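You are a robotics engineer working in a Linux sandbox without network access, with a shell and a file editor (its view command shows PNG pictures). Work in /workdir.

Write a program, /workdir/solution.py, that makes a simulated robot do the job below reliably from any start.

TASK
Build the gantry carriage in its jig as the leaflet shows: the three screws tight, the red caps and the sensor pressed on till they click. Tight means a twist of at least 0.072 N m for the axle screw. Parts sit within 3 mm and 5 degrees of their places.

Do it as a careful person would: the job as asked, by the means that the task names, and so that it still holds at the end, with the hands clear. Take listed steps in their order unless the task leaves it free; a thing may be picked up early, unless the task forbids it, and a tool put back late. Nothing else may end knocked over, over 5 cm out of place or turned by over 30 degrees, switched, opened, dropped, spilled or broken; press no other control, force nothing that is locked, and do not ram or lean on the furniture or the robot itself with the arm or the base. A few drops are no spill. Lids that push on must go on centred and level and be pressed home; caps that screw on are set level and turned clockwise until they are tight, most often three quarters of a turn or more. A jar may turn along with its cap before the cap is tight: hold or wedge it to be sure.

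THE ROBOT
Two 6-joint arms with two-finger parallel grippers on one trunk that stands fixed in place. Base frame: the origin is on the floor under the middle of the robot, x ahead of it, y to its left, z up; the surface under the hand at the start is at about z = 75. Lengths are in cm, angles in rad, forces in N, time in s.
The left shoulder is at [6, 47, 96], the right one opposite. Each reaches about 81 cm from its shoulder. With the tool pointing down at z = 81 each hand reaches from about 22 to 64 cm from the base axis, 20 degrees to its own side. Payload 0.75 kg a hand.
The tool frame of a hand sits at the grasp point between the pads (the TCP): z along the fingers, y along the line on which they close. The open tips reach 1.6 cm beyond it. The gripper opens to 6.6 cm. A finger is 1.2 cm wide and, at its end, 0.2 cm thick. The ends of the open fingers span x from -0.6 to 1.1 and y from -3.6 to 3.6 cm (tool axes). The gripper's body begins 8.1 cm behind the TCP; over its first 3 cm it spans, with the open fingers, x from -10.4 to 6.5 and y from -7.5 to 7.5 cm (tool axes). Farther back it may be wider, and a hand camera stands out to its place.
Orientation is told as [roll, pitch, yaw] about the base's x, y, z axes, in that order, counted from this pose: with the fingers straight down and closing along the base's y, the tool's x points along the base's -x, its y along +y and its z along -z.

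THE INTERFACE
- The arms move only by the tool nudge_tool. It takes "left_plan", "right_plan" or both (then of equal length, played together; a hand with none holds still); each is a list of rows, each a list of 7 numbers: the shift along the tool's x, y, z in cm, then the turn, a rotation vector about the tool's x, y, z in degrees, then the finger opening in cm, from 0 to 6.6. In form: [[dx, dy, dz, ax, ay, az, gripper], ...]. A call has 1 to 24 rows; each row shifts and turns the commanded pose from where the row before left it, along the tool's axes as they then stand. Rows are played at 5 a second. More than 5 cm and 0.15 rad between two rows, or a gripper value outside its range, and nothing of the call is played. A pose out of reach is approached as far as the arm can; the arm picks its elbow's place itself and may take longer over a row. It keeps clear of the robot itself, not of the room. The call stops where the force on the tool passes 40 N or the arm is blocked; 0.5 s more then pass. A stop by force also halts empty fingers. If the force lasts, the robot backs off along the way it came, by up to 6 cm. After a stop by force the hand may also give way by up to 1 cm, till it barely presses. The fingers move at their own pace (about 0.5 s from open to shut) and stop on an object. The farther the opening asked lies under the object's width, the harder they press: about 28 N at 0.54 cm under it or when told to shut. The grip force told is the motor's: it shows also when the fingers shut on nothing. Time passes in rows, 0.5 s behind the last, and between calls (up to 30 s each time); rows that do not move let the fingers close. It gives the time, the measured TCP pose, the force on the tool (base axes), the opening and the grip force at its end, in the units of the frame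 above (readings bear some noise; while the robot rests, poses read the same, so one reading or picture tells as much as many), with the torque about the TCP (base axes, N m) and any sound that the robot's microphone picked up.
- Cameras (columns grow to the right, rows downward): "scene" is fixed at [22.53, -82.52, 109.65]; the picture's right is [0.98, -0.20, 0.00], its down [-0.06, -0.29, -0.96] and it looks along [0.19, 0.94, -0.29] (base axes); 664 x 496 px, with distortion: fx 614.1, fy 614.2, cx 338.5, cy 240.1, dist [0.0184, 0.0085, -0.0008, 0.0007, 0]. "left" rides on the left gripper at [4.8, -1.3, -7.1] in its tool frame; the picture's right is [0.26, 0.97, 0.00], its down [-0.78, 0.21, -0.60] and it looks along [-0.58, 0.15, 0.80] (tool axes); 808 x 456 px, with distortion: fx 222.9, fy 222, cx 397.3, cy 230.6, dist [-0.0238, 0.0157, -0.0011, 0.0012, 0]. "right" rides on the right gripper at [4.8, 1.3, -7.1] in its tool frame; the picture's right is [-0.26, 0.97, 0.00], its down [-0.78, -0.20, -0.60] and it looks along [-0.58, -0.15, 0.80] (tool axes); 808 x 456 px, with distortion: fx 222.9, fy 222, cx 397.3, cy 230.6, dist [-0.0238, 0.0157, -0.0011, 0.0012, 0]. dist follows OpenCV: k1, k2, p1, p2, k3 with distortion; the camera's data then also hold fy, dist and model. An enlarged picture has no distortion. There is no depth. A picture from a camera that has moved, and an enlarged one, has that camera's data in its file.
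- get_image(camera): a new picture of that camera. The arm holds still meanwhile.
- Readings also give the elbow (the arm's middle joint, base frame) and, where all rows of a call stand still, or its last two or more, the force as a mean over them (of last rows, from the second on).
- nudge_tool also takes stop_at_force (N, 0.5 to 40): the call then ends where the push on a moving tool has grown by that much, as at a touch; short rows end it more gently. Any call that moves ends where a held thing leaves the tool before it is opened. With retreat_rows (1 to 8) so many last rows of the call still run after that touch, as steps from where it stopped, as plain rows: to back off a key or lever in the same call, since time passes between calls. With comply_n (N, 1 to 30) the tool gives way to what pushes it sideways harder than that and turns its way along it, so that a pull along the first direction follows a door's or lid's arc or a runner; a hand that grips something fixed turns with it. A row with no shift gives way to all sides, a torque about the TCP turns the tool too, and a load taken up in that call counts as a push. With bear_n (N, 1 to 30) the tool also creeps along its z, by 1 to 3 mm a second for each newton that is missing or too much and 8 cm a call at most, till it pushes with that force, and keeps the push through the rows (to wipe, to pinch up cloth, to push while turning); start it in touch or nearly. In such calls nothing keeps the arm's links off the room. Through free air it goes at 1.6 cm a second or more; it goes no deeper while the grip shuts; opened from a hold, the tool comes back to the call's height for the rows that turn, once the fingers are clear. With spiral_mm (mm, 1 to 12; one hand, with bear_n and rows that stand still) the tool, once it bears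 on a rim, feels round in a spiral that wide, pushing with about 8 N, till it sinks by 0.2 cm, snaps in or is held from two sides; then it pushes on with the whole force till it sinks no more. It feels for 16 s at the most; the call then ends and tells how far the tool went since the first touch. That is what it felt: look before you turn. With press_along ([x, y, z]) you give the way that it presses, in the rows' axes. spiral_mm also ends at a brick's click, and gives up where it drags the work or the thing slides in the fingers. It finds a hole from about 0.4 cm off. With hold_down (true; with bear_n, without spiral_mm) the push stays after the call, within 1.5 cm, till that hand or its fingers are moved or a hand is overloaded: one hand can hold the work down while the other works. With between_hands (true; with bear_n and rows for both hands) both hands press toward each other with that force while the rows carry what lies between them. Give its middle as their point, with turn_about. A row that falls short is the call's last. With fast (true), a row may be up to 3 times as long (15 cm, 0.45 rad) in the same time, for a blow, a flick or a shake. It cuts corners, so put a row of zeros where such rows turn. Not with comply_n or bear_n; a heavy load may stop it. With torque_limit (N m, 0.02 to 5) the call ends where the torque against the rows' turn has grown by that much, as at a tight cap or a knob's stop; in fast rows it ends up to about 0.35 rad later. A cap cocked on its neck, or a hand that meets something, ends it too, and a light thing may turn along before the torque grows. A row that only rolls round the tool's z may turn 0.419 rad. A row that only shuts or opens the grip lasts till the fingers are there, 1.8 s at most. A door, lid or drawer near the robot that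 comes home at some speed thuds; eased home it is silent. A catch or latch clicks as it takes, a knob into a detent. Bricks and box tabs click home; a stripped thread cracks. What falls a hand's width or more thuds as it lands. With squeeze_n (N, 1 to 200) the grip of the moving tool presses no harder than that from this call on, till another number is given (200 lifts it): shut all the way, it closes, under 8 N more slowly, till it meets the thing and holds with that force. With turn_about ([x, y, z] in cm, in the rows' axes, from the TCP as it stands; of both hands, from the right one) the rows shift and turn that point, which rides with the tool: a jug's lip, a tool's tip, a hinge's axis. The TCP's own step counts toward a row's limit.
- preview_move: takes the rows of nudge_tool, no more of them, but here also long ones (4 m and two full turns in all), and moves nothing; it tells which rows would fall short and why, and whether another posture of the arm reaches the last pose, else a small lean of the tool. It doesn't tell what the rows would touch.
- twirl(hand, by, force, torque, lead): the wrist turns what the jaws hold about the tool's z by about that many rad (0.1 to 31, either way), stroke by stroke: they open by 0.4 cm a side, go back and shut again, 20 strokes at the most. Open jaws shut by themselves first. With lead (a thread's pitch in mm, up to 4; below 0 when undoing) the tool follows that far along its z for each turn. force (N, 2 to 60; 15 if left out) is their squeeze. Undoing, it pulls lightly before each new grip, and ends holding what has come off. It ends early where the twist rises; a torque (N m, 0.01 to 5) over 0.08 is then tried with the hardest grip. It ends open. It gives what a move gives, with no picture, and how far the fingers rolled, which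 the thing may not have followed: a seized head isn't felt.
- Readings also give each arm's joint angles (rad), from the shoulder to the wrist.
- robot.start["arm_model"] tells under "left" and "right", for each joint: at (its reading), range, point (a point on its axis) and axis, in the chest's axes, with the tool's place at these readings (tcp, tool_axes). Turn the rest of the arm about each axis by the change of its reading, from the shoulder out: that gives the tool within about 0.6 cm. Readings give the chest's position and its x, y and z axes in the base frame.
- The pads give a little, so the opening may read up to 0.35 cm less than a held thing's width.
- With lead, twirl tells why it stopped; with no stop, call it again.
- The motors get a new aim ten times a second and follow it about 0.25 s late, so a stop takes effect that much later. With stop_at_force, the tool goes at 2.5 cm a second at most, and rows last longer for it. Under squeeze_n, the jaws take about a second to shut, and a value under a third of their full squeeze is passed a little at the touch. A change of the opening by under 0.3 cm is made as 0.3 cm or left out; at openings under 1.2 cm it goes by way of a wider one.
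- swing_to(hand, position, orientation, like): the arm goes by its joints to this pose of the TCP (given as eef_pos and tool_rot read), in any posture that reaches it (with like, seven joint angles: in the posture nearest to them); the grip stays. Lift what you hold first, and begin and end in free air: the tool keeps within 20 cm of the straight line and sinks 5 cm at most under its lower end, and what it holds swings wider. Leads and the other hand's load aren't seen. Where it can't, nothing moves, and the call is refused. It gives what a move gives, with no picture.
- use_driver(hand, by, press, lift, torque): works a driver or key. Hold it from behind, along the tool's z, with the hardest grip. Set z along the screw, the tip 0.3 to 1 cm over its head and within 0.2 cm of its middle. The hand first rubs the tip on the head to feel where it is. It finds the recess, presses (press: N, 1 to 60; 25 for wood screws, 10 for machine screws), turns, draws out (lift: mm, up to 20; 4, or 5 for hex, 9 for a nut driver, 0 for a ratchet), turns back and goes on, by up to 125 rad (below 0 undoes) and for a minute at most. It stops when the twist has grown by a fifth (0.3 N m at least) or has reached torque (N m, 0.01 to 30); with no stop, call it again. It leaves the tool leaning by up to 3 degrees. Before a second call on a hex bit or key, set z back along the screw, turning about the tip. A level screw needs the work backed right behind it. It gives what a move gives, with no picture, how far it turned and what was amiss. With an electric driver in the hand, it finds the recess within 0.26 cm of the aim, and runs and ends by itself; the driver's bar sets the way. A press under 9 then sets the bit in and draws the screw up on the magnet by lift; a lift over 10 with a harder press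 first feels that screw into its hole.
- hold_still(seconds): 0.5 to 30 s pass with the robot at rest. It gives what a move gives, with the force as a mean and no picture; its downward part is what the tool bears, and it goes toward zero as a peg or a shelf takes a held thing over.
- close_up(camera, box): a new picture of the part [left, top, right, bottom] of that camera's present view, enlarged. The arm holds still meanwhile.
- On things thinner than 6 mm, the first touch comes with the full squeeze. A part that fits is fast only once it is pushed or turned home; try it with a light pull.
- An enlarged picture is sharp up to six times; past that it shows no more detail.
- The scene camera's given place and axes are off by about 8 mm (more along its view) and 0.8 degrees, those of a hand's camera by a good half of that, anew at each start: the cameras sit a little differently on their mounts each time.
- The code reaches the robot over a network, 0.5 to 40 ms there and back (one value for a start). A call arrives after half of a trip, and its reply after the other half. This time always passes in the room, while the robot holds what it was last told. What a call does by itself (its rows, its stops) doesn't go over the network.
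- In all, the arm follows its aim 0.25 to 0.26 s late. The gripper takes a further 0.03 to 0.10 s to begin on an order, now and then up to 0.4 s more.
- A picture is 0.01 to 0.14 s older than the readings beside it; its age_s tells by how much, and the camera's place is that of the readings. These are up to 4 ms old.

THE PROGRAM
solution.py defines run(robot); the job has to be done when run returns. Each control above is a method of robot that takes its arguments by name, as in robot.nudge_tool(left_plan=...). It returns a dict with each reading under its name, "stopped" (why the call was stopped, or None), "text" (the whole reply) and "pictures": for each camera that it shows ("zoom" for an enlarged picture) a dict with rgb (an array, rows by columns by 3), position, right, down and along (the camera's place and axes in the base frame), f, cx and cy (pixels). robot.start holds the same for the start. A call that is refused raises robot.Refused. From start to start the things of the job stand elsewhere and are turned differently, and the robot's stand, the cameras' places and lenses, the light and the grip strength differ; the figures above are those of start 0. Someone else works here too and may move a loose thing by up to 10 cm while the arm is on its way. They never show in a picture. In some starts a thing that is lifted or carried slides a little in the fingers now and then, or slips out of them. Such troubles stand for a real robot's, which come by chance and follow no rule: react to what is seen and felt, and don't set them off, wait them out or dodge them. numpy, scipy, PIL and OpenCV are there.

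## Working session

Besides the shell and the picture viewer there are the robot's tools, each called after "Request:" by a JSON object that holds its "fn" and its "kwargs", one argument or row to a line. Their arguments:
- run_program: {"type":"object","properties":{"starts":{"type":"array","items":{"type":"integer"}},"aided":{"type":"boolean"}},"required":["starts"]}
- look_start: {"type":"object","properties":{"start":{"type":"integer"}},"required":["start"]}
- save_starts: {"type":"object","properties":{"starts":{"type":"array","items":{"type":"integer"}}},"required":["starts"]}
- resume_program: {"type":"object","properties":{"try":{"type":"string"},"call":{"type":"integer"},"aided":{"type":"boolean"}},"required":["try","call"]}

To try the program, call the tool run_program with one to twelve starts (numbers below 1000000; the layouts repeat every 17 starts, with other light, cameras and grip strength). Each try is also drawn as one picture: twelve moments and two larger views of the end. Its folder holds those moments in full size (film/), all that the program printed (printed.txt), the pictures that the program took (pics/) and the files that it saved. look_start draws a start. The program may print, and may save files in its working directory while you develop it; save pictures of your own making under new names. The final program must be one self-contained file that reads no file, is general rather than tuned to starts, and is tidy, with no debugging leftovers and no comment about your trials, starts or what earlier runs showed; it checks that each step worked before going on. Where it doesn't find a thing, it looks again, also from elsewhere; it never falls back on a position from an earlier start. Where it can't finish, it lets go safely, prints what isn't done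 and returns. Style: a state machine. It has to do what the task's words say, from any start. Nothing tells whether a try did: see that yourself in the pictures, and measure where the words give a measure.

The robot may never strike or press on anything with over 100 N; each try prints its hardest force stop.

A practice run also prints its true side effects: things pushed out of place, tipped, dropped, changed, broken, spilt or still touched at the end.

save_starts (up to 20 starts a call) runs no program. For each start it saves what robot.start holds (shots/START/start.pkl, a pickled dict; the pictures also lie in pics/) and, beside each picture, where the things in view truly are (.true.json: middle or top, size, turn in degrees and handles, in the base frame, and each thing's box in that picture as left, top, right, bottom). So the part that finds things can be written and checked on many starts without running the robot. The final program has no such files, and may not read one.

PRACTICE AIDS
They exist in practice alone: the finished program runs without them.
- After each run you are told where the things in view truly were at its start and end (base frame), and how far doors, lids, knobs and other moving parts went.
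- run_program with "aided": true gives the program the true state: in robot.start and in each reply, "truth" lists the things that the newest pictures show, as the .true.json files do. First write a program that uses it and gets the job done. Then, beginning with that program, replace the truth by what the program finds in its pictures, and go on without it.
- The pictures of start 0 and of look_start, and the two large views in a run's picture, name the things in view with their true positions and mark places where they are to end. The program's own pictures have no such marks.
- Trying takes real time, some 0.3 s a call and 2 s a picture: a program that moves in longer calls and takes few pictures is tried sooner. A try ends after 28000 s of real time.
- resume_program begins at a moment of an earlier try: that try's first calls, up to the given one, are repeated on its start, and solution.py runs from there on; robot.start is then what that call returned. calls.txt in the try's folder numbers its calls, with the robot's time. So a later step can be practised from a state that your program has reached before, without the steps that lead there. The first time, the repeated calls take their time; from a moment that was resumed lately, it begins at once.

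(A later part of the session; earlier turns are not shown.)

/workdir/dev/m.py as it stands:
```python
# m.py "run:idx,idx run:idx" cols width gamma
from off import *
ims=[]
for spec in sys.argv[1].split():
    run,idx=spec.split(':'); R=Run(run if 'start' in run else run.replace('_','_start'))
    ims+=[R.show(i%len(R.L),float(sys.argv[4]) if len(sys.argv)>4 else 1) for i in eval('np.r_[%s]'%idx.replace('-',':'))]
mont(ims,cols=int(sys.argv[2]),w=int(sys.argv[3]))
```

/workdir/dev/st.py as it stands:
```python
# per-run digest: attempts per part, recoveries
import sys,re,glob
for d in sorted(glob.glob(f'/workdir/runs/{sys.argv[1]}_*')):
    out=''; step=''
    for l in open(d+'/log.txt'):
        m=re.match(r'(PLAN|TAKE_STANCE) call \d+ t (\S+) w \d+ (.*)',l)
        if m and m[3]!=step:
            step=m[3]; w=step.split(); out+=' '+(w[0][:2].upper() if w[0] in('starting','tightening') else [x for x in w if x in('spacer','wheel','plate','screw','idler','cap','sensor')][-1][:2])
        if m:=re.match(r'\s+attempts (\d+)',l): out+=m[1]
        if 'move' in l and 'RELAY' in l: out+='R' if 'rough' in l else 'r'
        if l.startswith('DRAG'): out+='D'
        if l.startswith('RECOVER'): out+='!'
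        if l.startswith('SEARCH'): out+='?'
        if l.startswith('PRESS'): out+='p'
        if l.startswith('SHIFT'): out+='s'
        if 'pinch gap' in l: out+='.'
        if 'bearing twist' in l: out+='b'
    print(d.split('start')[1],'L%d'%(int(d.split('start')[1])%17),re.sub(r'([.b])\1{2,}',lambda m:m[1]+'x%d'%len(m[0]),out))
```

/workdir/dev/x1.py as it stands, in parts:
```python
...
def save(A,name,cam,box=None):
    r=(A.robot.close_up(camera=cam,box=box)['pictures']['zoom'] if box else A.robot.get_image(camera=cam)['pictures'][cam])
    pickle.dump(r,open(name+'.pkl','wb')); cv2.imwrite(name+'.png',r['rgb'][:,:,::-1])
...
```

```bash
cd /workdir/dev; cat src/70_plan.py src/75_wrench.py src/80_survey.py src/85_steps.py; cat dbg.py; cat x1.py | head -30
```

```text
# --------------------------------------------------------------------------------------- planning

GAP = 0.9  # how much wider than a part the fingers open
HOVER = 3.0
BRUSH = 0.45  # how much room may be lacking where there is no other way
RELAY_COST = 6.0
DRAG_COST = 10.0
AWKWARD = 9.0  # the cost from which on a part is hard to pick


class Purpose(Enum):
    FIT = auto()
    RELAY = auto()
    DRAG = auto()


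@dataclass
class Move:
    """One carrying of a part: by which hand and grasp, from which pose to which."""
    hand: Hand
    part: Part
    grasp: Grasp
    source: np.ndarray
    target: np.ndarray
    purpose: Purpose
    cost: float


def grasp_costs(hand, relief, kind, pose, rise=HOVER, precise=False, tight=False):
    """What speaks against holding a part at this pose, for each of its symmetries and grasps."""
    tools = pose @ kind.symmetries[:, None] @ np.array([grasp.pose for grasp in kind.grasps])
    costs = np.full(tools.shape[:2], np.inf)
    widths = np.array([grasp.width for grasp in kind.grasps])
    for width in np.unique(widths):
        rolls = tools[..., 2, 1] * (1 if width > 0 else 0.3)  # shut fingers need not be level
        chosen = (widths == width) & (abs(rolls) < 0.52) & (tools[..., 2, 2] < -0.57)
        tool = tools[chosen]
        postures = hand.arm.solve(tool)
        cost = np.maximum(hand.arm.strain(postures), hand.arm.strain(hand.arm.solve(lifted(tool, rise))))
        cost += 0.4 * (angle_between(tool[:, :3, 2], -UP) / deg(30)) ** 2 + 30 * rolls[chosen] ** 2
        cost += np.clip(norm((origin(tool) - hand.arm.shoulder)[:, :2], axis=1) / 15 - 3.3, 0, None) ** 2
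        sight = apply(tool, TIP) - origin(tool @ hand.nominal_mount)
        cost += (0.8 if precise else 0.2) * (angle_between(sight, -UP) / deg(30)) ** 2
        reached = np.isfinite(cost)
        if reached.any():
            room = relief.room(hand, postures[reached], gripper_cloud(hand, width + GAP, tight))
            cost[reached] += np.where(room < -BRUSH * tight, np.inf, 3 * np.clip(1 - room / 1.1, 0, 1) ** 2 - 25 * room * (room < 0))
        costs[chosen] = np.where(reached, cost, np.inf)
    return costs + [grasp.cost for grasp in kind.grasps]


def pressing_grasp(hands, relief, kind, seat):
    """The hand, the opening and the tool's pose in the part's frame with which to press a part into its seat."""
    opening = {CAP: 0.0, SENSOR: 1.7}.get(kind, 1.25)
    grasps = [grasp for lean in LEANS
              for grasp in pinches(2 * kind.middle, opening - GAP, 0, [lean], offsets=[-0.35 * np.sign(lean)])]
    costs = np.array([grasp_costs(hand, relief, replace(kind, grasps=grasps), lifted(seat, 0.2)) for hand in hands])
    costs += np.abs(LEANS) / 8
    if not np.isfinite(costs.min()):
        raise Trouble(f'no hand has room to press the {kind.name}')
    h, symmetry, g = np.unravel_index(costs.argmin(), costs.shape)
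    return hands[h], opening, kind.symmetries[symmetry] @ grasps[g].pose


def free_places(relief, kind, count=10):
    """Places on the bench, well apart, where there is room to set a part down."""
    places = lattice((26, 50), (-36, 36), (relief.level + 0.2,) * 2)[::2]
    merit = np.minimum(relief.distance(places) - kind.radius, 5) - 0.02 * abs(places[:, 1])
    merit[relief.distance(places) < kind.radius + 1.5] = -np.inf
    for _ in range(count):
        if np.isfinite(merit.max()):
            place = places[merit.argmax()]
            merit[norm(places - place, axis=1) < 7] = -np.inf
            yield place - 0.2 * UP


def picking_costs(hands, relief, part, kind, tight=False):
    """What speaks against picking a part with each hand, symmetry and grasp of a kind. Failed attitudes count too."""
    costs = np.array([grasp_costs(hand, relief, kind, part.pose, tight=tight) for hand in hands])
    tools = part.pose @ kind.symmetries[:, None] @ np.array([grasp.pose for grasp in kind.grasps])
    return costs + sum(2.5 * np.exp(-3 * ((tools - failed)[..., :3, :3] ** 2).sum((2, 3))) for failed in part.failed_grasps)


def plan_move(hands, relief, part, seat, lead_in, relays):
    """The first move of the cheapest way to bring a part to its seat, if allowed by way of other places."""
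    kind = part.kind

    def costs_at(pose, rise=HOVER, precise=False):
        return np.array([grasp_costs(hand, relief, kind, pose, rise, precise) for hand in hands])

    poses, costs, rest = [seat], [costs_at(seat, lead_in + 1.5, True)], np.zeros(1)
    if relays:
        for place, tip in itertools.product(free_places(relief, kind), kind.rests):
            for yaw in np.arange(0, 360, 30) if tip else np.arange(0, 360 / kind.folds, 20):
                poses.append(kind.lying(place, deg(yaw), tip))
                costs.append(costs_at(poses[-1]))
        rest = np.r_[0, np.full(len(poses) - 1, np.inf)]
    least = np.array(costs).min(2)
    for _ in range(2 * relays):
        onward = (least + rest[:, None, None]).min(0)
        rest[1:] = RELAY_COST + (least[1:] + onward).min((1, 2))
    picking = picking_costs(hands, relief, part, kind)
    totals = picking.min(1) + least + rest[:, None, None]
    node, h, g = np.unravel_index(totals.argmin(), totals.shape)
    return Move(hands[h], part, kind.grasps[g], part.pose @ kind.symmetries[picking[h, :, g].argmin()],
                poses[node] @ kind.symmetries[costs[node][h, :, g].argmin()], Purpose.RELAY if node else Purpose.FIT, totals.min())


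def rough_grasps(part):
    """Grasps across a part from all sides, with the fingertips just off the mat. Those that meet it squarely are best."""
    if part.kind is PLATE:
        return PLATE.grasps
    points, grasps = apply(part.pose, part.kind.shape.points), []
    offsets = 0.32 * np.array(list(itertools.product((-1, 0, 1), (-1, 0, 1), (0,))))
    for angle in deg(np.arange(0, 360, 15)):
        side = turn(2, heading(part.pose[:3, 1]) + angle)
        low, high = np.percentile(apply(invert(side), points), (0, 100), axis=0)
        width = np.ceil(5 * (high - low)[1] - 0.1) / 5
        tips = fingers(width + GAP, 0.02).points - TIP
        askew = 3 * np.sin(2 * angle) ** 2 + np.sin(angle) ** 2 if len(part.kind.tips) > 1 else 0
        for pitch, roll in itertools.product(deg(np.arange(-54, 55, 3)), (-1, 0, 1)):
            attitude = pointing(0, pitch, roll * min(0.4 / width, 0.2))
            place = np.r_[(low + high)[:2] / 2 + (0.25 * np.sin(pitch), 0), low[2] + 0.1 - (tips @ attitude[2, :3]).min()]
            poses = invert(part.pose) @ side @ shift(place + offsets) @ attitude @ shift(-TIP)
            grasps += [Grasp(pose, width, askew + 4 * norm(offset), rough=True) for pose, offset in zip(poses, offsets)]
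    return grasps


def plan_clearing(hands, relief, part):
    """The cheapest move that takes a part from an awkward place to one where it is easy to pick."""
    kind = replace(part.kind, folds=1, grasps=rough_grasps(part))
    picking = picking_costs(hands, relief, part, kind, tight=True)[:, 0]
    best = picking.min(0).argsort()[:20]
    kind.grasps, picking = [kind.grasps[g] for g in best], picking[:, best]
    moves = [Move(hands[0], part, kind.grasps[0], part.pose, part.pose, Purpose.RELAY, np.inf)]
    for place, yaw in itertools.product(free_places(relief, part.kind), deg(np.arange(0, 360, 30))):
        target = shift(place * (1, 1, 0)) @ turn(2, yaw) @ shift(part.middle * (-1, -1, 0)) @ part.pose
        totals = picking + [grasp_costs(hand, relief, kind, target, tight=True)[0] for hand in hands]
        if totals.min() < min(move.cost for move in moves):
            h, g = np.unravel_index(totals.argmin(), totals.shape)
            onward = min(grasp_costs(hand, relief, part.kind, target).min() for hand in hands)
            moves.append(Move(hands[h], part, kind.grasps[g], part.pose, target, Purpose.RELAY, totals.min() + onward))
    return min(moves, key=lambda move: move.cost)


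def dragging_grasps(hand, part, direction):
    """Ways to set the shut fingertips on the mat behind a part, or on top of a wheel."""
    points = apply(part.pose, part.kind.shape.points)
    if part.kind is WHEEL:
        contact = np.r_[(part.middle + 0.75 * direction)[:2], points[:, 2].max()]
    else:
        contact = np.r_[(part.middle + (((points - part.middle) @ direction).min() - 0.8) * direction)[:2], points[:, 2].min()]
    swings, leans, spins = deg(np.mgrid[-48:49:4, 0:55:3, 0:360:8]).reshape(3, -1)
    attitudes = pointing(heading(contact - hand.arm.shoulder) + swings, leans) @ turn(2, spins)
    lowest = apply(attitudes, fingers(0, 0.02).points - TIP)[..., 2].min(1)
    tools = shift(contact + np.outer(0.1 - lowest, UP)) @ attitudes @ shift(-TIP)
    edgewise = (attitudes[:, :3, 0] @ direction) ** 2 * (part.kind is not WHEEL)
    return [Grasp(pose, -GAP, 2 * cost, rough=True) for pose, cost in zip(invert(part.pose) @ tools, edgewise)]


def plan_dragging(hands, relief, part):
    """The cheapest way to drag a part that cannot be gripped where it lies towards a place where it can."""
    moves = [Move(hands[0], part, None, part.pose, part.pose, Purpose.DRAG, np.inf)]
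    upright, foot = part.kind if len(part.kind.tips) == 1 else CAP, np.r_[part.middle[:2], relief.level]
    for hand, direction in itertools.product(hands, circle(1, 0, corners=16)):
        kind = replace(part.kind, folds=1, grasps=dragging_grasps(hand, part, direction))
        costs = picking_costs([hand], relief, part, kind, tight=True)[0, 0]
        best = costs.argsort()[:200]
        kind.grasps, costs = [kind.grasps[g] for g in best], costs[best]
        for length in range(1, 7):
            target, place = shift(length * direction) @ part.pose, foot + length * direction
            costs = np.maximum(costs, grasp_costs(hand, relief, kind, target, tight=True)[0])
            if relief.distance(place + 0.2 * UP) < part.kind.radius or not np.isfinite(costs.min()):
                break
            onward = min(grasp_costs(other, relief, upright, shift(place), tight=True).min() for other in hands)
            moves.append(Move(hand, part, kind.grasps[costs.argmin()], part.pose, target, Purpose.DRAG,
                              DRAG_COST + costs.min() + min(onward, 30 - length) + (length - 4.5) ** 2 / 3))
    return min(moves, key=lambda move: move.cost)


def plan_freeing(hands, relief, part):
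    """Carries a part from an awkward place if that can be done, else drags it."""
    move = plan_clearing(hands, relief, part)
    return move if move.cost < 2 * DRAG_COST else min(move, plan_dragging(hands, relief, part), key=lambda move: move.cost)


# --------------------------------------------------------------------------------- turning screws

TIGHT = 0.072  # N m
THREAD_PITCH, SCREW_TRAVEL, HEAD_HEIGHT = 0.08, 0.5, 0.48


class Wrench:
    """A hand that stands over a screw and turns it by rolling its wrist. Heights count from the top of the plate."""
    OPENING, ROLL_STEP = 1.6, 0.1
    AXIS = np.array([0.15, 0.0, TIP[2]])  # where the screw's axis passes between the fingertips

    def __init__(self, hands, relief, hole):
        """Takes the most upright stance over the hole that leaves room for long strokes."""
        stances = []
        for hand, lean in itertools.product(hands, deg(np.arange(0, 25, 1.5))):
            tool = moved_to(pointing(heading(hole - hand.arm.shoulder), lean), hole + 0.15 * UP) @ shift(-TIP[2] * UP)
            postures = np.tile(hand.arm.solve(tool), (55, 1))
            postures[:, 5] = hand.arm.sign * self.ROLL_STEP * np.arange(-27, 28)
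            strain = hand.arm.strain(postures[27])
            if np.isfinite(strain + hand.arm.strain(hand.arm.solve(lifted(tool, 3.0)))):
                runs, count = ndimage.label(relief.room(hand, postures, gripper_cloud(hand, self.OPENING), -0.1) > -0.3)
                stances += [(strain + 25 * lean + 60 / run.sum(), hand, postures[run])
                            for run in (runs == k for k in range(1, count + 1)) if run.sum() > 9]
        if not stances:
            raise Trouble('no hand has room to turn the screw')
        _, self.hand, postures = min(stances, key=lambda stance: stance[0])
        self.attitudes = moved_to(self.hand.arm.pose(postures), np.zeros(3))
        self.hole, self.drags = hole, []

    def tool(self, attitude, height, point=AXIS):
        return moved_to(attitude, self.hole + height * UP) @ shift(-point)

    def overlook(self, height, share):
        """A pose so high over the screw, at this share of a stroke."""
        return self.tool(self.attitudes[int(share * len(self.attitudes))], height)

    def wind_back(self, tool):
        """Rolls the free hand to where a stroke begins, and notes what its wrist's own friction takes."""
        hand = self.hand
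        angle = hand.arm.sign * (hand.arm.solve(tool)[5] - hand.posture[5])
        if hand.spin(angle):
            hand.anchor(0.5)
        elif abs(angle) > 0.2:
            self.drags.append(np.sign(angle) * hand.twist)

    def pinch_stroke(self, gap):
        """Turns the head, which is still so far from its seat, between the fingertips.

        Returns the angle, and whether the screw was felt to reach its seat.
        """
        hand, span = self.hand, self.ROLL_STEP * (len(self.attitudes) - 1)
        lowest = apply(self.attitudes, fingers(0.8, 0.02).points - self.AXIS)[..., 2].min()
        tool = self.tool(self.attitudes[0], max(gap - 0.15, 0) + 0.03 - lowest)
        hand.grip = self.OPENING
        self.wind_back(tool)
        hand.settle(lifted(tool, max(-hand.miss(tool, self.AXIS)[5] - 0.5, 0)), self.AXIS, 0.25, 1.0, tries=2, push=0)
        hand.settle(tool, self.AXIS, across=0.15, height=0.08, push=0)
        hand.set_fingers(0.0)
        print('    pinch gap %.2f' % gap, 10 * hand.miss(tool, self.AXIS)[3:], hand.opening, '%.1f' % span)  # DEV
        start, stopped = hand.joints[5], 'the head was missed'
        if 0.6 < hand.opening < 1.0:
            hand.bear(-1.5 * UP)
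            stopped = hand.spin(span, **(dict(torque_limit=TIGHT / 2) if gap < 0.15 else {}))
        angle = abs(hand.joints[5] - start)
        print('      twist %.2f angle %.1f' % (hand.twist, angle), hand.opening, 10 * (apply(hand.pose, self.AXIS) - apply(tool, self.AXIS)))  # DEV
        hand.grip = self.OPENING
        hand.rest()
        if stopped:
            hand.anchor(0.6)
        return angle, 'torque' in stopped

    def bearing_stroke(self):
        """Bears on the seated head with the ends of both fingers and turns them. Returns the twist that it took.

        The fingers stay a little apart, so that they rub on the rim of the head and keep out of its recess.
        """
        hand, point = self.hand, np.array([0.2, 0.0, TIP[2]])
        level = min(self.attitudes[3:-3], key=lambda attitude: abs(attitude[2, 1]))
        tool = self.tool(level @ turn(2, -0.25), HEAD_HEIGHT, point)
        hand.rise(max(hand.miss(tool, point)[5] + 0.8, 0.1))
        self.wind_back(tool)
        hand.grip = 0.55
        hand.follow([hand.arm.solve(lifted(tool, 0.8))], push=0)
        hand.settle(lifted(tool, 0.2), point, across=0.05, height=0.1, tries=8, push=0)
        hand.step_towards(lifted(tool, -0.05), point, push=2)
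        hand.bear(23 * tool[:3, 2])
        before = hand.miss(tool, point)[3:]
        stopped = hand.spin(0.5, step=0.04, torque_limit=1.25 * TIGHT)
        twist = 1.25 * TIGHT if 'torque' in stopped else hand.twist - np.mean(self.drags or 0.08)
        after = hand.miss(tool, point)[3:]
        print('    bearing twist %.3f drag %.3f' % (twist, np.mean(self.drags or 0.08)), 10 * before, 10 * after, hand.opening, hand.force)  # DEV
        hand.anchor()
        hand.anchor(0.9)
        on_head = max(abs(before[2]), abs(after[2])) < 0.25 and norm(after[:2]) < 0.35 and norm(after - before) < 0.2
        return twist if on_head else None


# ----------------------------------------------------------------------------------------- survey

SURVEY_HEIGHT = BENCH_TOP + 26
WORK_MIDDLE = np.array([42.0, 0.0, BENCH_TOP])
# A view is given by the swing of the lean away from the arm's line, that lean and the hand's spin, in degrees.
JIG_VIEWS = ((0, 20, 0), (30, 25, -70), (-30, 25, 70), (0, 35, 150))
BENCH_VIEWS = (((34, 38), (0, 0, 0)), ((58, 38), (0, 20, 0)), ((40, 26), (0, 10, 60)), ((30, 10), (0, 15, 0)),
               ((46, 6), (0, 20, 0)), ((58, 8), (0, 30, 0)), ((56, 22), (0, 30, -60)), ((68, 20), (0, 25, 90)),
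               ((66, 36), (0, 12, 90)), ((64, -2), (0, 32, 90)), ((40, 24), (0, 0, 90)), ((26, 30), (0, 0, 90)))


def overlooking(hand, point, height, view):
    """A posture at this height of the tool, with the point in the camera's free view."""
    swing, lean, spin = deg(view)
    attitude = pointing(heading(point - hand.arm.shoulder) + hand.side * swing, lean) @ turn(2, hand.side * spin)
    sight, eye = apply(attitude, [-0.12, 0, 1]), origin(attitude @ hand.mount())
    return hand.arm.solve(moved_to(attitude, point - eye - sight * (point[2] - height - eye[2]) / sight[2]))


def parked(hand):
    return hand.arm.solve(shift([29, 45 * hand.side, SURVEY_HEIGHT + 2]) @ pointing(0))


def glide(hand, posture):
    """Goes to a posture above everything on the bench and comes to rest; tells whether it is in reach."""
    if not np.isfinite(hand.arm.strain(posture)):
        return False
    hand.follow([posture])
    hand.rest()
    return True


def sight_fingers(hand, calibration):
    """Finds the hand's own fingers, first in the whole picture and then in an enlarged one."""
    hand.set_fingers(4.0)
    shape, picture = fingers(hand.opening), hand.look()
    rough = picture.best_match(shape, picture.tool @ shift(np.outer(np.linspace(-1.2, 1.2, 7), UP)), spread(0.7, 0.5),
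                               slide=35, reach=6)
    picture = hand.zoom(apply(rough.pose, fingers(4.0, 2.5).points))
    match = picture.best_match(shape, rough.pose @ shift(np.outer((-0.3, 0, 0.3), UP)), spread(0.7, 0.4), slide=30, reach=20)
    if match.score > 0.85:
        calibration.add(picture, match, of_jig=False)


def calibrate(hands):
    """Calibrates both hands and returns the jig's pose."""
    calibration = Calibration(hands)
    for hand in hands:
        hand.anchor(max(SURVEY_HEIGHT + 1 - origin(hand.pose)[2], 0))
        glide(hand, parked(hand))
    for hand in hands:
        for place, view in BENCH_VIEWS:
            sight_fingers(hand, calibration)
            if calibration.count(hand, of_jig=False):
                break
            glide(hand, overlooking(hand, np.r_[place[0], place[1] * hand.side, BENCH_TOP], SURVEY_HEIGHT, view))
        hand.grip = 0.0
        for attempt, view in enumerate(2 * JIG_VIEWS):
            middle = WORK_MIDDLE + [0, 4 * attempt * hand.side, 0] if calibration.jig is None else origin(calibration.jig)
            if glide(hand, overlooking(hand, middle, SURVEY_HEIGHT, view)):
                picture = hand.look() if calibration.jig is None else hand.zoom(middle + lathe([(13, 0), (13, 4)]))
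                if match := spot_jig(picture, BENCH_TOP):
                    calibration.add(picture, match)
            if calibration.count(hand, of_jig=True) >= len(JIG_VIEWS):
                break
        glide(hand, parked(hand))
        if calibration.count(hand, of_jig=True) < 2 or not calibration.count(hand, of_jig=False):
            raise Trouble(f'the {hand.name} hand could not be calibrated on the jig')
    calibration.solve()
    return calibration


def survey(hands, bench, offset=(0, 0), near=None):
    """Scans the whole bench, or only what lies near a point. The hands begin and end parked."""
    for hand in hands:
        hand.grip = 0.0
        for place, view in BENCH_VIEWS:
            point = np.r_[np.add(place, offset) * (1, hand.side), bench.level]
            if (near is None or norm(point - near) < 20) and glide(hand, overlooking(hand, point, SURVEY_HEIGHT, view)):
                bench.scan(hand)
        glide(hand, parked(hand))


# ---------------------------------------------------------------------------------------- leaflet

@dataclass
class Step:
    """A part to be put on the jig or on the plate, or a screw that is to be turned in there; or neither."""
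    name: str
    kind: Kind = None
    place: np.ndarray = None
    lead_in: float = 0.0  # how far above its place the part engages
    on_plate: bool = False
    gap: float = None  # how far from its seat a screw is to be left; 0 for tight


def leaflet():
    posts = list(zip(('rear left', 'rear right', 'front'), POSTS))
    pins = list(zip(('left', 'right'), PINS))
    spacers = (ROUND_SPACER, ROUND_SPACER, HEX_SPACER)
    yield Step('laying the parts ready')
    for layer, kinds, z in (('lower ', spacers, 1.4), ('', (WHEEL,) * 3, 2.4), ('upper ', spacers, 3.5)):
        for (name, post), kind in zip(posts, kinds):
            yield Step(f'{layer}{kind.name} on the {name} post', kind, shift([*post, z]) @ turn(2, deg(30)), POST_TOP - z)
    yield Step(PLATE.name, PLATE, shift(POST_TOP * UP))
    # The screws are only started at first, so that the plate can still settle on the next.
    for name, post in posts:
        yield Step(f'{SCREW.name} in the {name} post', SCREW, shift([*post, 0]), PLATE_TOP, True)
        yield Step(f'starting the {name} screw', SCREW, shift([*post, 0]), PLATE_TOP, True, gap=0.35)
    for name, post in posts[::-1]:
        yield Step(f'tightening the {name} screw', SCREW, shift([*post, 0]), PLATE_TOP, True, gap=0.0)
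    for name, pin in pins:
        yield Step(f'{IDLER.name} on the {name} pin', IDLER, shift([*pin, PIN_FOOT]), PIN_TOP - PIN_FOOT, True)
    yield Step(SENSOR.name, SENSOR, shift([*STUD, PLATE_TOP]), STUD_TOP - PLATE_TOP, True)
    for name, pin in pins:
        yield Step(f'{CAP.name} on the {name} pin', CAP, shift([*pin, 2.3]), PIN_TOP - 2.3, True)


# development helpers (not part of the final program)
import os,sys,pickle,time,io,copy,traceback,zlib,builtins; sys.path.insert(0,'/workdir/dev')
import sol
from sol import *
np.set_printoptions(precision=2,suppress=True,linewidth=220)
LOG=[]; TEXT=[]; LIVE=[]; T0=time.time()
def log(*a):
    f=io.StringIO(); builtins.print(*a,file=f); TEXT.append(f.getvalue()); LIVE and LIVE[0].write(f.getvalue())
sol.print=log
_init=Picture.__init__
def init(self,hand,data):
    _init(self,hand,data)
    if data is not hand.lens:
        d=dict(data); os.makedirs('img',exist_ok=True); cv2.imwrite('img/%d.jpg'%len(LOG),d['rgb'],[cv2.IMWRITE_JPEG_QUALITY,98,cv2.IMWRITE_JPEG_SAMPLING_FACTOR,cv2.IMWRITE_JPEG_SAMPLING_FACTOR_444]); d['rgb']=None
        self.index=len(LOG); LOG.append(dict(hand=hand.name,joints=hand.joints,opening=hand.opening,data=d,cal=hand.calibration,fits=[],time=hand.reply['time_s']))
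        log('      pic #%d'%self.index)
Picture.__init__=init
NAMES={id(s):k.name for k in (*KINDS,DRIVER) for s in (k.shape,k.close_shape)}; NAMES[id(JIG)]='jig'
def note(self,name,m):
    if hasattr(self,'index'): LOG[self.index]['fits'].append((name,m.pose,m.score))
    return m
_match=Picture.match; _ms=Picture.match_screw
Picture.match=lambda self,shape,*a,**k: note(self,NAMES.get(id(shape),'fingers'),_match(self,shape,*a,**k))
Picture.match_screw=lambda self,*a,**k: note(self,'axle screw',_ms(self,*a,**k))
FR=[]; WALL=[]; TRUTH=[]; LIMIT=[900]
_learn=Friction.learn; _follow=Hand.follow
def follow(self,postures,push=None,stride=3.5):
    before=self.joints; aim0=self.aim; _follow(self,postures,push,stride)
    FR.append(dict(hand=self.name,before=before,aim0=aim0,after=self.joints,aim=self.aim,push=push,want=postures[-1]-self.correction(self.joints),prev=postures[-2]-self.correction(self.joints) if len(postures)>1 else before,load=self.arm.load(self.joints),time=self.reply['time_s'],force=self.force))
Hand.follow=follow
class Proxy:
    def __init__(s,robot,calls=0): s.robot=robot; s.calls=calls; s.start=robot.start; s.Refused=robot.Refused; s.time=0
    def __getattr__(s,name):
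        def f(**k):
            if time.time()-T0>LIMIT[0]: raise RuntimeError('watchdog')
            s.calls+=1; t0=time.time(); r=getattr(s.robot,name)(**k); WALL.append((s.calls,name,r.get('time_s',s.time)-s.time,time.time()-t0)); s.time=r.get('time_s',s.time)
            if r.get('truth') and r.get('pictures'): t=r['truth']; TRUTH.append((len(LOG),s.calls,t['things'] if isinstance(t,dict) else t))
            odd=[l for l in r['text'].splitlines() if not l.startswith(('time_s','left_','right_','chest ','left joints','right joints','stops so far','stopped in'))] if name in('nudge_tool','swing_to','hold_still') else []
            if odd or r['stopped']: log('      !!',s.calls,(r['stopped'] or '')[:70],odd)
            return r
        return f
class P(pickle.Pickler):
    def persistent_id(s,o):
        if isinstance(o,Proxy): return 'robot'
        if isinstance(o,Kind): return 'K'+o.name
        if isinstance(o,Shape) and o in dict(JIG_FITTINGS): return 'F%d'%list(dict(JIG_FITTINGS)).index(o)
        if isinstance(o,State): return 'S'+o.name
class U(pickle.Unpickler):
    def persistent_load(s,i): return s.proxy if i=='robot' else JIG_FITTINGS[int(i[1])][0] if i[0]=='F' else State[i[1:]] if i[0]=='S' else next(k for k in (*KINDS,DRIVER) if k.name==i[1:])
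def dump(A):
    for h in A.hands: h.reply={k:v for k,v in h.reply.items() if k!='pictures'}; h.lens['rgb']=np.zeros_like(h.lens['rgb'])
    c=A.bench.carving; cells=c.cells; c.cells=None
    f=io.BytesIO(); P(f).dump(A); c.cells=cells; return zlib.compress(f.getvalue(),1)
def load(run,call,proxy=None):
    u=U(io.BytesIO(zlib.decompress(pickle.load(open(f'/workdir/runs/{run}/marks.pkl','rb'))[call]))); u.proxy=proxy; A=u.load()
    A.bench.carving.cells=Carving(A.bench.level).cells
    S={x.name:x for x in leaflet()}; A.steps=list(S.values())[list(S).index(A.steps[0].name):] if A.steps else []; A.step=A.step and S[A.step.name]
    class R0: start=pickle.load(open(f'/workdir/runs/{run}/data.pkl','rb'))['start']
    F=Assembly(R0)
    if 'hand' not in vars(A) and A.move: A.hand,A.part=A.move.hand,A.move.part
    for h in A.hands:
        if h.friction.state.shape!=Friction().state.shape: h.friction=Friction()
    for new,old in ((F,A),*zip(F.hands,A.hands)):
        for k,v in vars(new).items():
            if not hasattr(old,k): setattr(old,k,v)
    return A
def drive(robot,resume=None,until=lambda A:False,extra=None,pre=None):
    LIVE.append(open('log.txt','w',buffering=1))
    R=Proxy(robot,resume[-1] if resume else 0); marks={}; A=load(*resume[:2],R) if resume else Assembly(R)
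    if resume and len(resume)>2:
        for h in A.hands: h.read(robot.start); h.aim=h.resting_aim()
    if resume:
        for h in A.hands: h.reply['time_s']=0
    if pre: pre(A)
    try:
        while A.state is not State.DONE and not until(A):
            if A.bench: marks[R.calls]=dump(A)
            log(A.state.name,'call',R.calls,'t',R.time,'w',round(time.time()-T0),A.step.name if A.step and A.state.name in('PLAN','TAKE_STANCE') else '')
            A.advance()
        if extra: marks[R.calls]=dump(A); log('EXTRA call',R.calls); extra(A)
    except Trouble as e: log('TROUBLE',e)
    except Exception: log(traceback.format_exc()[-900:])
    finally:
        pickle.dump(marks,open('marks.pkl','wb')); pickle.dump(FR,open('fr.pkl','wb')); pickle.dump(WALL,open('wall.pkl','wb'))
        start=dict(robot.start)
        if resume: start=pickle.load(open(f'/workdir/runs/{resume[0]}/data.pkl','rb'))['start']
        pickle.dump(dict(pics=LOG,start=start,truth=TRUTH,**(dict(parts=[(p.kind.name,p.pose) for p in A.bench.parts],jig=A.bench.jig,heights=A.bench.carving.heights(A.bench.things())) if A.bench else dict(jig=None))),open('data.pkl','wb'))
        print('left',len(A.steps),A.state.name,'calls',R.calls,'cpu',round(time.process_time()),'wall',round(time.time()-T0),'recov',sum(t.startswith('RECOVER') for t in TEXT),'|',TEXT[-1].strip()[-150:])
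from dbg import *
def level(p,yaw): return moved_to(pointing(yaw,np.pi/2)@turn(2,np.pi),p)@shift(-TIP+[0,0,0.6])
def save(A,name,cam,box=None):
    r=(A.robot.close_up(camera=cam,box=box)['pictures']['zoom'] if box else A.robot.get_image(camera=cam)['pictures'][cam])
    pickle.dump(r,open(name+'.pkl','wb')); cv2.imwrite(name+'.png',r['rgb'][:,:,::-1])
def scene(A,name,p,half=90):
    s=A.robot.get_image(camera='scene')['pictures']['scene']; p=p-np.array(s['position']); x=p@s['right']/(p@s['along'])*s['f']+s['cx']; y=p@s['down']/(p@s['along'])*s['f']+s['cy']
    save(A,name,'scene',[int(max(x-half*1.33,0)),int(max(y-half,0)),int(min(x+half*1.33,663)),int(min(y+half,495))])
def extra(A):
    h=A.hands[1]; A.hand.rise(2); A.move=None; A.hand=h; B=A.bench
    stand=B.fittings[STAND_SHAPE]; log('stand',origin(stand),origin(B.jig))
    p=apply(stand,[-0.3,4.25,18]); h.grip=6.6
    for back,up in ((11,4),(6,0)):
        A.travel(h,h.arm.solve(level(p+[-back,0,up],0))); log(np.degrees(h.joints),10*h.miss(level(p+[-back,0,up],0),TIP)[3:],h.force)
        h.look(); h.zoom(apply(stand,[-0.3,4.25,0])+lathe([(3,5),(3,16)])); h.zoom(apply(stand,[-0.3,4.25,0])+lathe([(2,7),(2,10)]))
        scene(A,'s%d'%back,p-[0,0,3],110)
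```

```bash
cd /workdir; ls runs | tail -12; ls runs/057_start0; cat runs/057_start0/log.txt | cut -c1-260 | tail -90
```

```text
053_start143
053_start144
053_start145
053_start146
053_start149
053_start150
053_start152
054_start0
054_start5
055_start0
056_start0
057_start0
a0.pkl
a0.png
a1.pkl
a1.png
b0.pkl
b0.png
b1.pkl
b1.png
c0.pkl
c0.png
c1.pkl
c1.png
calls.txt
data.pkl
film
film.png
fr.pkl
img
log.txt
marks.pkl
pics
printed.txt
solution.py
wall.pkl
EXTRA call 529
      way [[36.0, 1.0, 87.0], [29.0, 45.0, 103.0], [29.0, 45.0, 103.0]] 3.5
      way [[29.0, -45.0, 103.0], [43.0, -20.0, 92.0], [43.0, -20.0, 92.0]] 3.5
      pic #0
driver 0.98 [ 0.09 -0.92  0.14  0.42  0.16 -0.05]
[-0.6  0.2 -9.5]
      pic #1
driver 0.93 [-0.33  1.02  0.24 -0.47 -0.02  0.03]
      way [[44.0, -20.0, 100.0], [42.0, -4.0, 99.0], [42.0, -4.0, 99.0]] 3.5
      pic #2
driver 0.90 [-0.03 -0.04  0.23  0.01 -0.01  0.  ]
    support 0.95 [-2.12 -0.89  1.88] [-0.02 -0.23 -0.04]
      step [-0.88 -0.74  1.55] [0.5  0.15 0.33] None [-1.4 -3.8 -0.4]
      pic #3
tip 0.88 [-0.86 -0.74  0.13]
head 0.91 [-0.02 -0.02  0.01]
      step [-1.15 -0.75 -0.88] [-0.06  0.31  0.63] None [0.6 1.4 0. ]
      step [-1.13  2.08  1.37] [0.83 0.22 0.75] None [-0.6 -1.9 -4.7]
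      step [0.01 0.46 1.05] [0.61 0.01 0.28] None [ 0.7  4.9 -8.1]
      pic #4
      step [ 0.04 -1.   -0.81] [ 0.19 -0.02  0.35] 0 [-3.1 -2.5 -0.4]
      step [-1.03  0.11 -0.4 ] [-0.26 -0.23 -0.14] 2 [ 0.7  2.8 -1.8]
      pic #5
6 [-4.57 -2.23  7.89] ['time_s: 628.5', 'right_eef_pos: [40.96, -1.93, 96.74]', 'right_contact_force: [-3.3, -5.4, 6.7]', 'right_mean force: [-2.27, -1.03, 4.09]', 'right_ft_torque: [-0.28, 0.28, 0.0]', 'right_width: 4.18', "right joints allow a turn about the
12 [-8.17 -3.17 10.1 ] ['time_s: 631.4', 'right_eef_pos: [41.1, -1.96, 96.49]', 'right_contact_force: [-4.0, -5.6, 10.6]', 'right_mean force: [-4.23, -5.32, 9.37]', 'right_ft_torque: [-0.3, 0.23, -0.01]', 'right_width: 4.18', "right joints allow a turn about t
      !! 563  ['heard: click']
12 [-9.57 -4.03 12.65] ['time_s: 634.3', 'right_eef_pos: [41.18, -1.91, 96.22]', 'right_contact_force: [-2.4, -3.9, 10.8]', 'right_mean force: [-3.46, -5.07, 10.05]', 'right_ft_torque: [-0.26, -0.06, 0.09]', 'right_width: 4.18', "right joints allow a turn abou
12 [-10.85  -4.28  12.65] ['time_s: 637.2', 'right_eef_pos: [41.28, -1.98, 96.21]', 'right_contact_force: [-2.4, -4.2, 11.3]', 'right_mean force: [-2.79, -4.22, 10.8]', 'right_ft_torque: [-0.22, 0.19, 0.06]', 'right_width: 4.18', "right joints allow a turn abo
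      pic #6
      way [[43.0, -4.0, 98.0], [42.0, 5.0, 99.0], [42.0, 5.0, 99.0]] 3.5
      pic #7
driver 0.93 [ 0.31  2.54  0.28 -0.72  0.09  0.05]
    support 0.94 [-1.23 -1.11  3.17] [ 0.16 -0.15 -0.04]
      step [-1.41 -0.08 -4.15] [-0.23 -0.1   0.03] None [ 0.2  0.  -0.7]
      step [ 0.07 -0.47 -2.17] [-0.05 -0.38 -0.37] None [-0.3  3.1 -1.5]
      step [ 1.01 -0.34 -1.06] [-0.11 -0.6  -0.37] None [ 0.6  3.1 -1.8]
      pic #8
tip 0.88 [-0.95 -0.76  0.17]
head 0.91 [-0.01 -0.05 -0.24]
      step [0.59 1.15 1.46] [ 0.3  -0.76 -0.15] None [-2.2 -4.7  0.2]
      step [-0.35  0.48 -0.22] [ 0.02 -0.34 -0.26] None [ 1.2  4.8 -5.4]
      pic #9
      step [-0.17 -1.35 -2.64] [-0.38 -0.15 -0.48] 0 [ 0.4  1.3 -0.8]
      step [-0.11  0.13  1.53] [-0.01 -0.19 -0.33] 2 [-0.9 -1.4  2.3]
      pic #10
15 [-7.73 -4.08  9.02] ['time_s: 652.2', 'right_eef_pos: [40.85, 6.42, 96.42]', 'right_contact_force: [-4.0, -6.6, 12.8]', 'right_mean force: [-3.54, -5.95, 9.72]', 'right_ft_torque: [-0.39, 0.13, -0.01]', 'right_width: 4.18', "right joints allow a turn about 
      !! 590  ['heard: click']
15 [-10.03  -5.34  12.02] ['time_s: 655.2', 'right_eef_pos: [40.99, 6.49, 96.1]', 'right_contact_force: [-4.0, -5.3, 13.0]', 'right_mean force: [-3.41, -6.04, 12.45]', 'right_ft_torque: [-0.37, 0.05, 0.23]', 'right_width: 4.18', "right joints allow a turn abou
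15 [-11.87  -6.46  11.95] ['time_s: 658.1', 'right_eef_pos: [41.16, 6.47, 96.1]', 'right_contact_force: [-0.8, -3.8, 13.6]', 'right_mean force: [-2.48, -4.44, 12.78]', 'right_ft_torque: [-0.18, 0.06, 0.09]', 'right_width: 4.18', "right joints allow a turn abou
      pic #11
```

```bash
cd /workdir/runs/057_start0; python3 -c "
from PIL import Image
ims=[Image.open(f'{a}{k}.png') for k in (1,0) for a in 'abc']
w,h=ims[0].size
W=Image.new('RGB',(3*w,2*h))
for i,im in enumerate(ims): W.paste(im,((i%3)*w,(i//3)*h))
W.resize((1500,int(1500*2*h/3/w))).save('/workdir/dev/v/a.png')
"
```

```text
Traceback (most recent call last):
  File "<string>", line 7, in <module>
    W.resize((1500,int(1500*2*h/3/w))).save('/workdir/dev/v/a.png')
    ~~~~~~~~~~~~~~~~~~~~~~~~~~~~~~~~~~~~~~~^^^^^^^^^^^^^^^^^^^^^^^^
FileNotFoundError: [Errno 2] No such file or directory: '/workdir/dev/v/a.png'
```

```bash
cd /workdir; ls; ls dev; grep -n "a.png" dev/m.py; cd /workdir/runs/057_start0; python3 -c "
from PIL import Image
ims=[Image.open(f'{a}{k}.png') for k in (1,0) for a in 'abc']
w,h=ims[0].size
W=Image.new('RGB',(3*w,2*h))
for i,im in enumerate(ims): W.paste(im,((i%3)*w,(i//3)*h))
W.resize((1500,int(1500*2*h/3/w))).save('/workdir/v/a.png')
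"; sed -n 555,570p calls.txt | cut -c1-250
```

```text
dev
pics
runs
shots
solution.py
start0
v
__pycache__
an1.py
an2.py
an3.py
an4.py
an5.py
an6.py
bench.py
benches.pkl
bn.py
build.py
calib0.py
dbg.py
ed.py
edge.py
fix.py
geo.py
geo2.py
geo3.py
geo4.py
geo5.py
geo6.py
img
kin.py
lg
m.py
m1.txt
m2.txt
mock.py
mont.py
off.py
p.py
p1.py
p10.py
p11.py
p12.py
p13.py
p2.py
p3.py
p4.py
p5.py
p6.py
p7.py
p8.py
p9.py
plotq.py
reb.py
rect.py
rs
sol.py
src
src_bak_0500
src_bak_051
src_bak_053
st.py
st2.py
t1.py
t10.py
t11.py
t12.py
t13.py
t14.py
t15.py
t16.py
t17.py
t18.py
t19.py
t2.py
t20.py
t21.py
t22.py
t23.py
t24.py
t25.py
t3.py
t30.py
t31.py
t32.py
t33.py
t34.py
t35.py
t36.py
t37.py
t38.py
t39.py
t4.py
t40.py
t41.py
t42.py
t43.py
t44.py
t45.py
t5.py
t50.py
t51.py
t52.py
t53.py
t54.py
t6.py
t7.py
t8.py
t9.py
topdown.py
u1.py
u2.py
u3.py
u4.py
u5.py
u6.py
u7.py
u8.py
v1.py
v2.py
v3.py
v4.py
why.py
x0.pkl
x1.py
x2.py
x3.py
555 624.0 s close_up
556 624.7 s nudge_tool
557 625.5 s nudge_tool
558 625.5 s get_image
559 625.5 s close_up
560 625.5 s close_up
561 628.5 s nudge_tool
562 631.4 s nudge_tool
563 634.3 s nudge_tool
564 637.2 s nudge_tool
565 637.2 s get_image
566 637.2 s close_up
567 637.2 s close_up
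568 638.0 s swing_to
569 639.4 s nudge_tool
570 640.1 s nudge_tool
```

View /workdir/v/a.png

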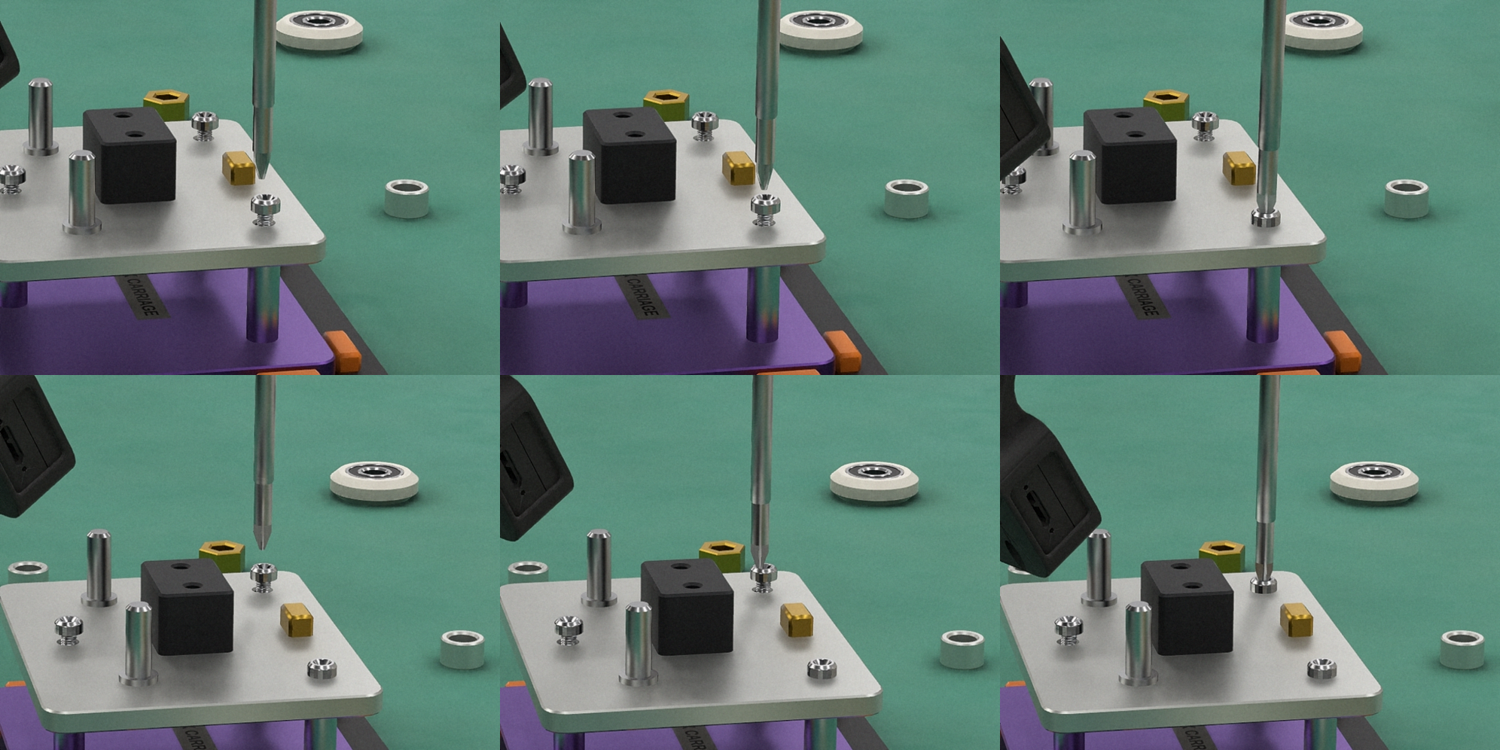

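```bash
cd /workdir; ls v | head -50; ls pics | head; python3 dev/st.py 053 | cut -c1-220 | head -80
```

```text
a.png
b.png
c.png
d.png
j.png
leaf.png
leaf2.png
sc0.png
sc1.png
sc2.png
td0.png
td1.png
137 L1  sp1 sp1 sp1 wh1 wh1 wh?1 sp1p sp5 sp1 pl sc1 ST.x12!. scr1 ST. scr1 ST. TI.x7bb TI.x7bb TI.x8bb id1 id1 ser1 ca2p ca1
138 L2 R sp1 sp!1 sp1 wh1 wh1 wh1 sp1 sp1 sp1 pl sc1 ST.. scr1 ST. scr1 ST. TI.x9bb TI.x8bb TI.x12!.x6bb id1 id1 serr1 ca1 ca1
139 L3 R!!?DDR sp1 sp1 sp1 wh1 wh1 wh???DD1 sp1 sp3 sp1 pl sc1 ST. sc1 ST.. scr1 ST.. TI.x6bb TI.x8bx5 TI.x8bx4 id1 id1 serr1 ca1 ca1p
140 L4 R?RR sp1 sp1 sp1 wh1 wh1 wh1 sp1 sp1 sp1 pl sc!rr1 ST. scr?1 ST.. sc1 ST. TI.x7bb TI.x8bx6!.bb TI.x7bb id1 id2 serr1 ca3 caR!R1
142 L6 R!R?R sp1 sp1 sp1 wh1 wh1 wh1 sp1 sp?5 sp1 pl scr!1 ST.x3 sc1 ST. scr1 ST. TI.x7bb TI.x7bb TI.x3b.x7bx6!.x4b.!.x5b!.x4bx3.x3!.x6bx6!.x14!.x4bx6!..!
143 L7  sp1 sp1 sp1 wh1 wh1 wh2 sp1 sp2 sp1 pl sc1 ST. scrr1 ST. scrR1 ST. TI.x22bx6!.x3bb TI.x7bb TI.x10bx3 id1 id1 ser1 ca1 ca1
144 L8 R sp1 sp1 sp2 wh2 wh1 wh1 sp1 sp1 sp1 pls sc1 ST.. sc1 ST. scr1 ST. TI.x7bb TI.x8bb TI.x7bb id2 id1 ser1 ca2 ca1
145 L9 RRRR?R?RRRR sp1 sp1 sp1 wh1 wh1 wh1 sp1 sp1 sp1 pl sc1 ST. scr1 ST. sc?R!1 ST. TI.x7b..b.b.b.b.b.b.x3b.b.x3bb.x3b..b
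146 L10 RR?RR?RR sp1 sp1 sp2 wh2 wh1 wh2 sp1 sp1 sp1 pl sc2 ST.. scr2 ST.. scRRRrrRR?R?R?R?RR?
149 L13  sp1 sp1 sp1 wh2 wh1 wh1 sp1 sp1 sp1 pl sc!rr1 ST.!. scr1 ST. sc?1 ST. TI.x8bb TI.x7bb TI.x6bx3 id1 id1 ser1 ca1 ca1
150 L14 ?R sp2 sp1 sp1 wh1 wh1 wh!1 sp1 sp1 sp3 pl sc!r1 ST. sc1 ST. scR1 ST. TI.x7bx6!.bb TI.x7bb..bb.b.x3bx6!.bx5.bx3.x3b.bx5.x3bx5.b.x3bx6!.x5b
152 L16 DR!R?R!RR?R!DDDR sp1 sp1 sp1 wh1 wh1 wh?1 sp1 sp1 sp1 pl scr2 ST. scrr1 ST.. scDDDD?rRRR?D?!?R?
```

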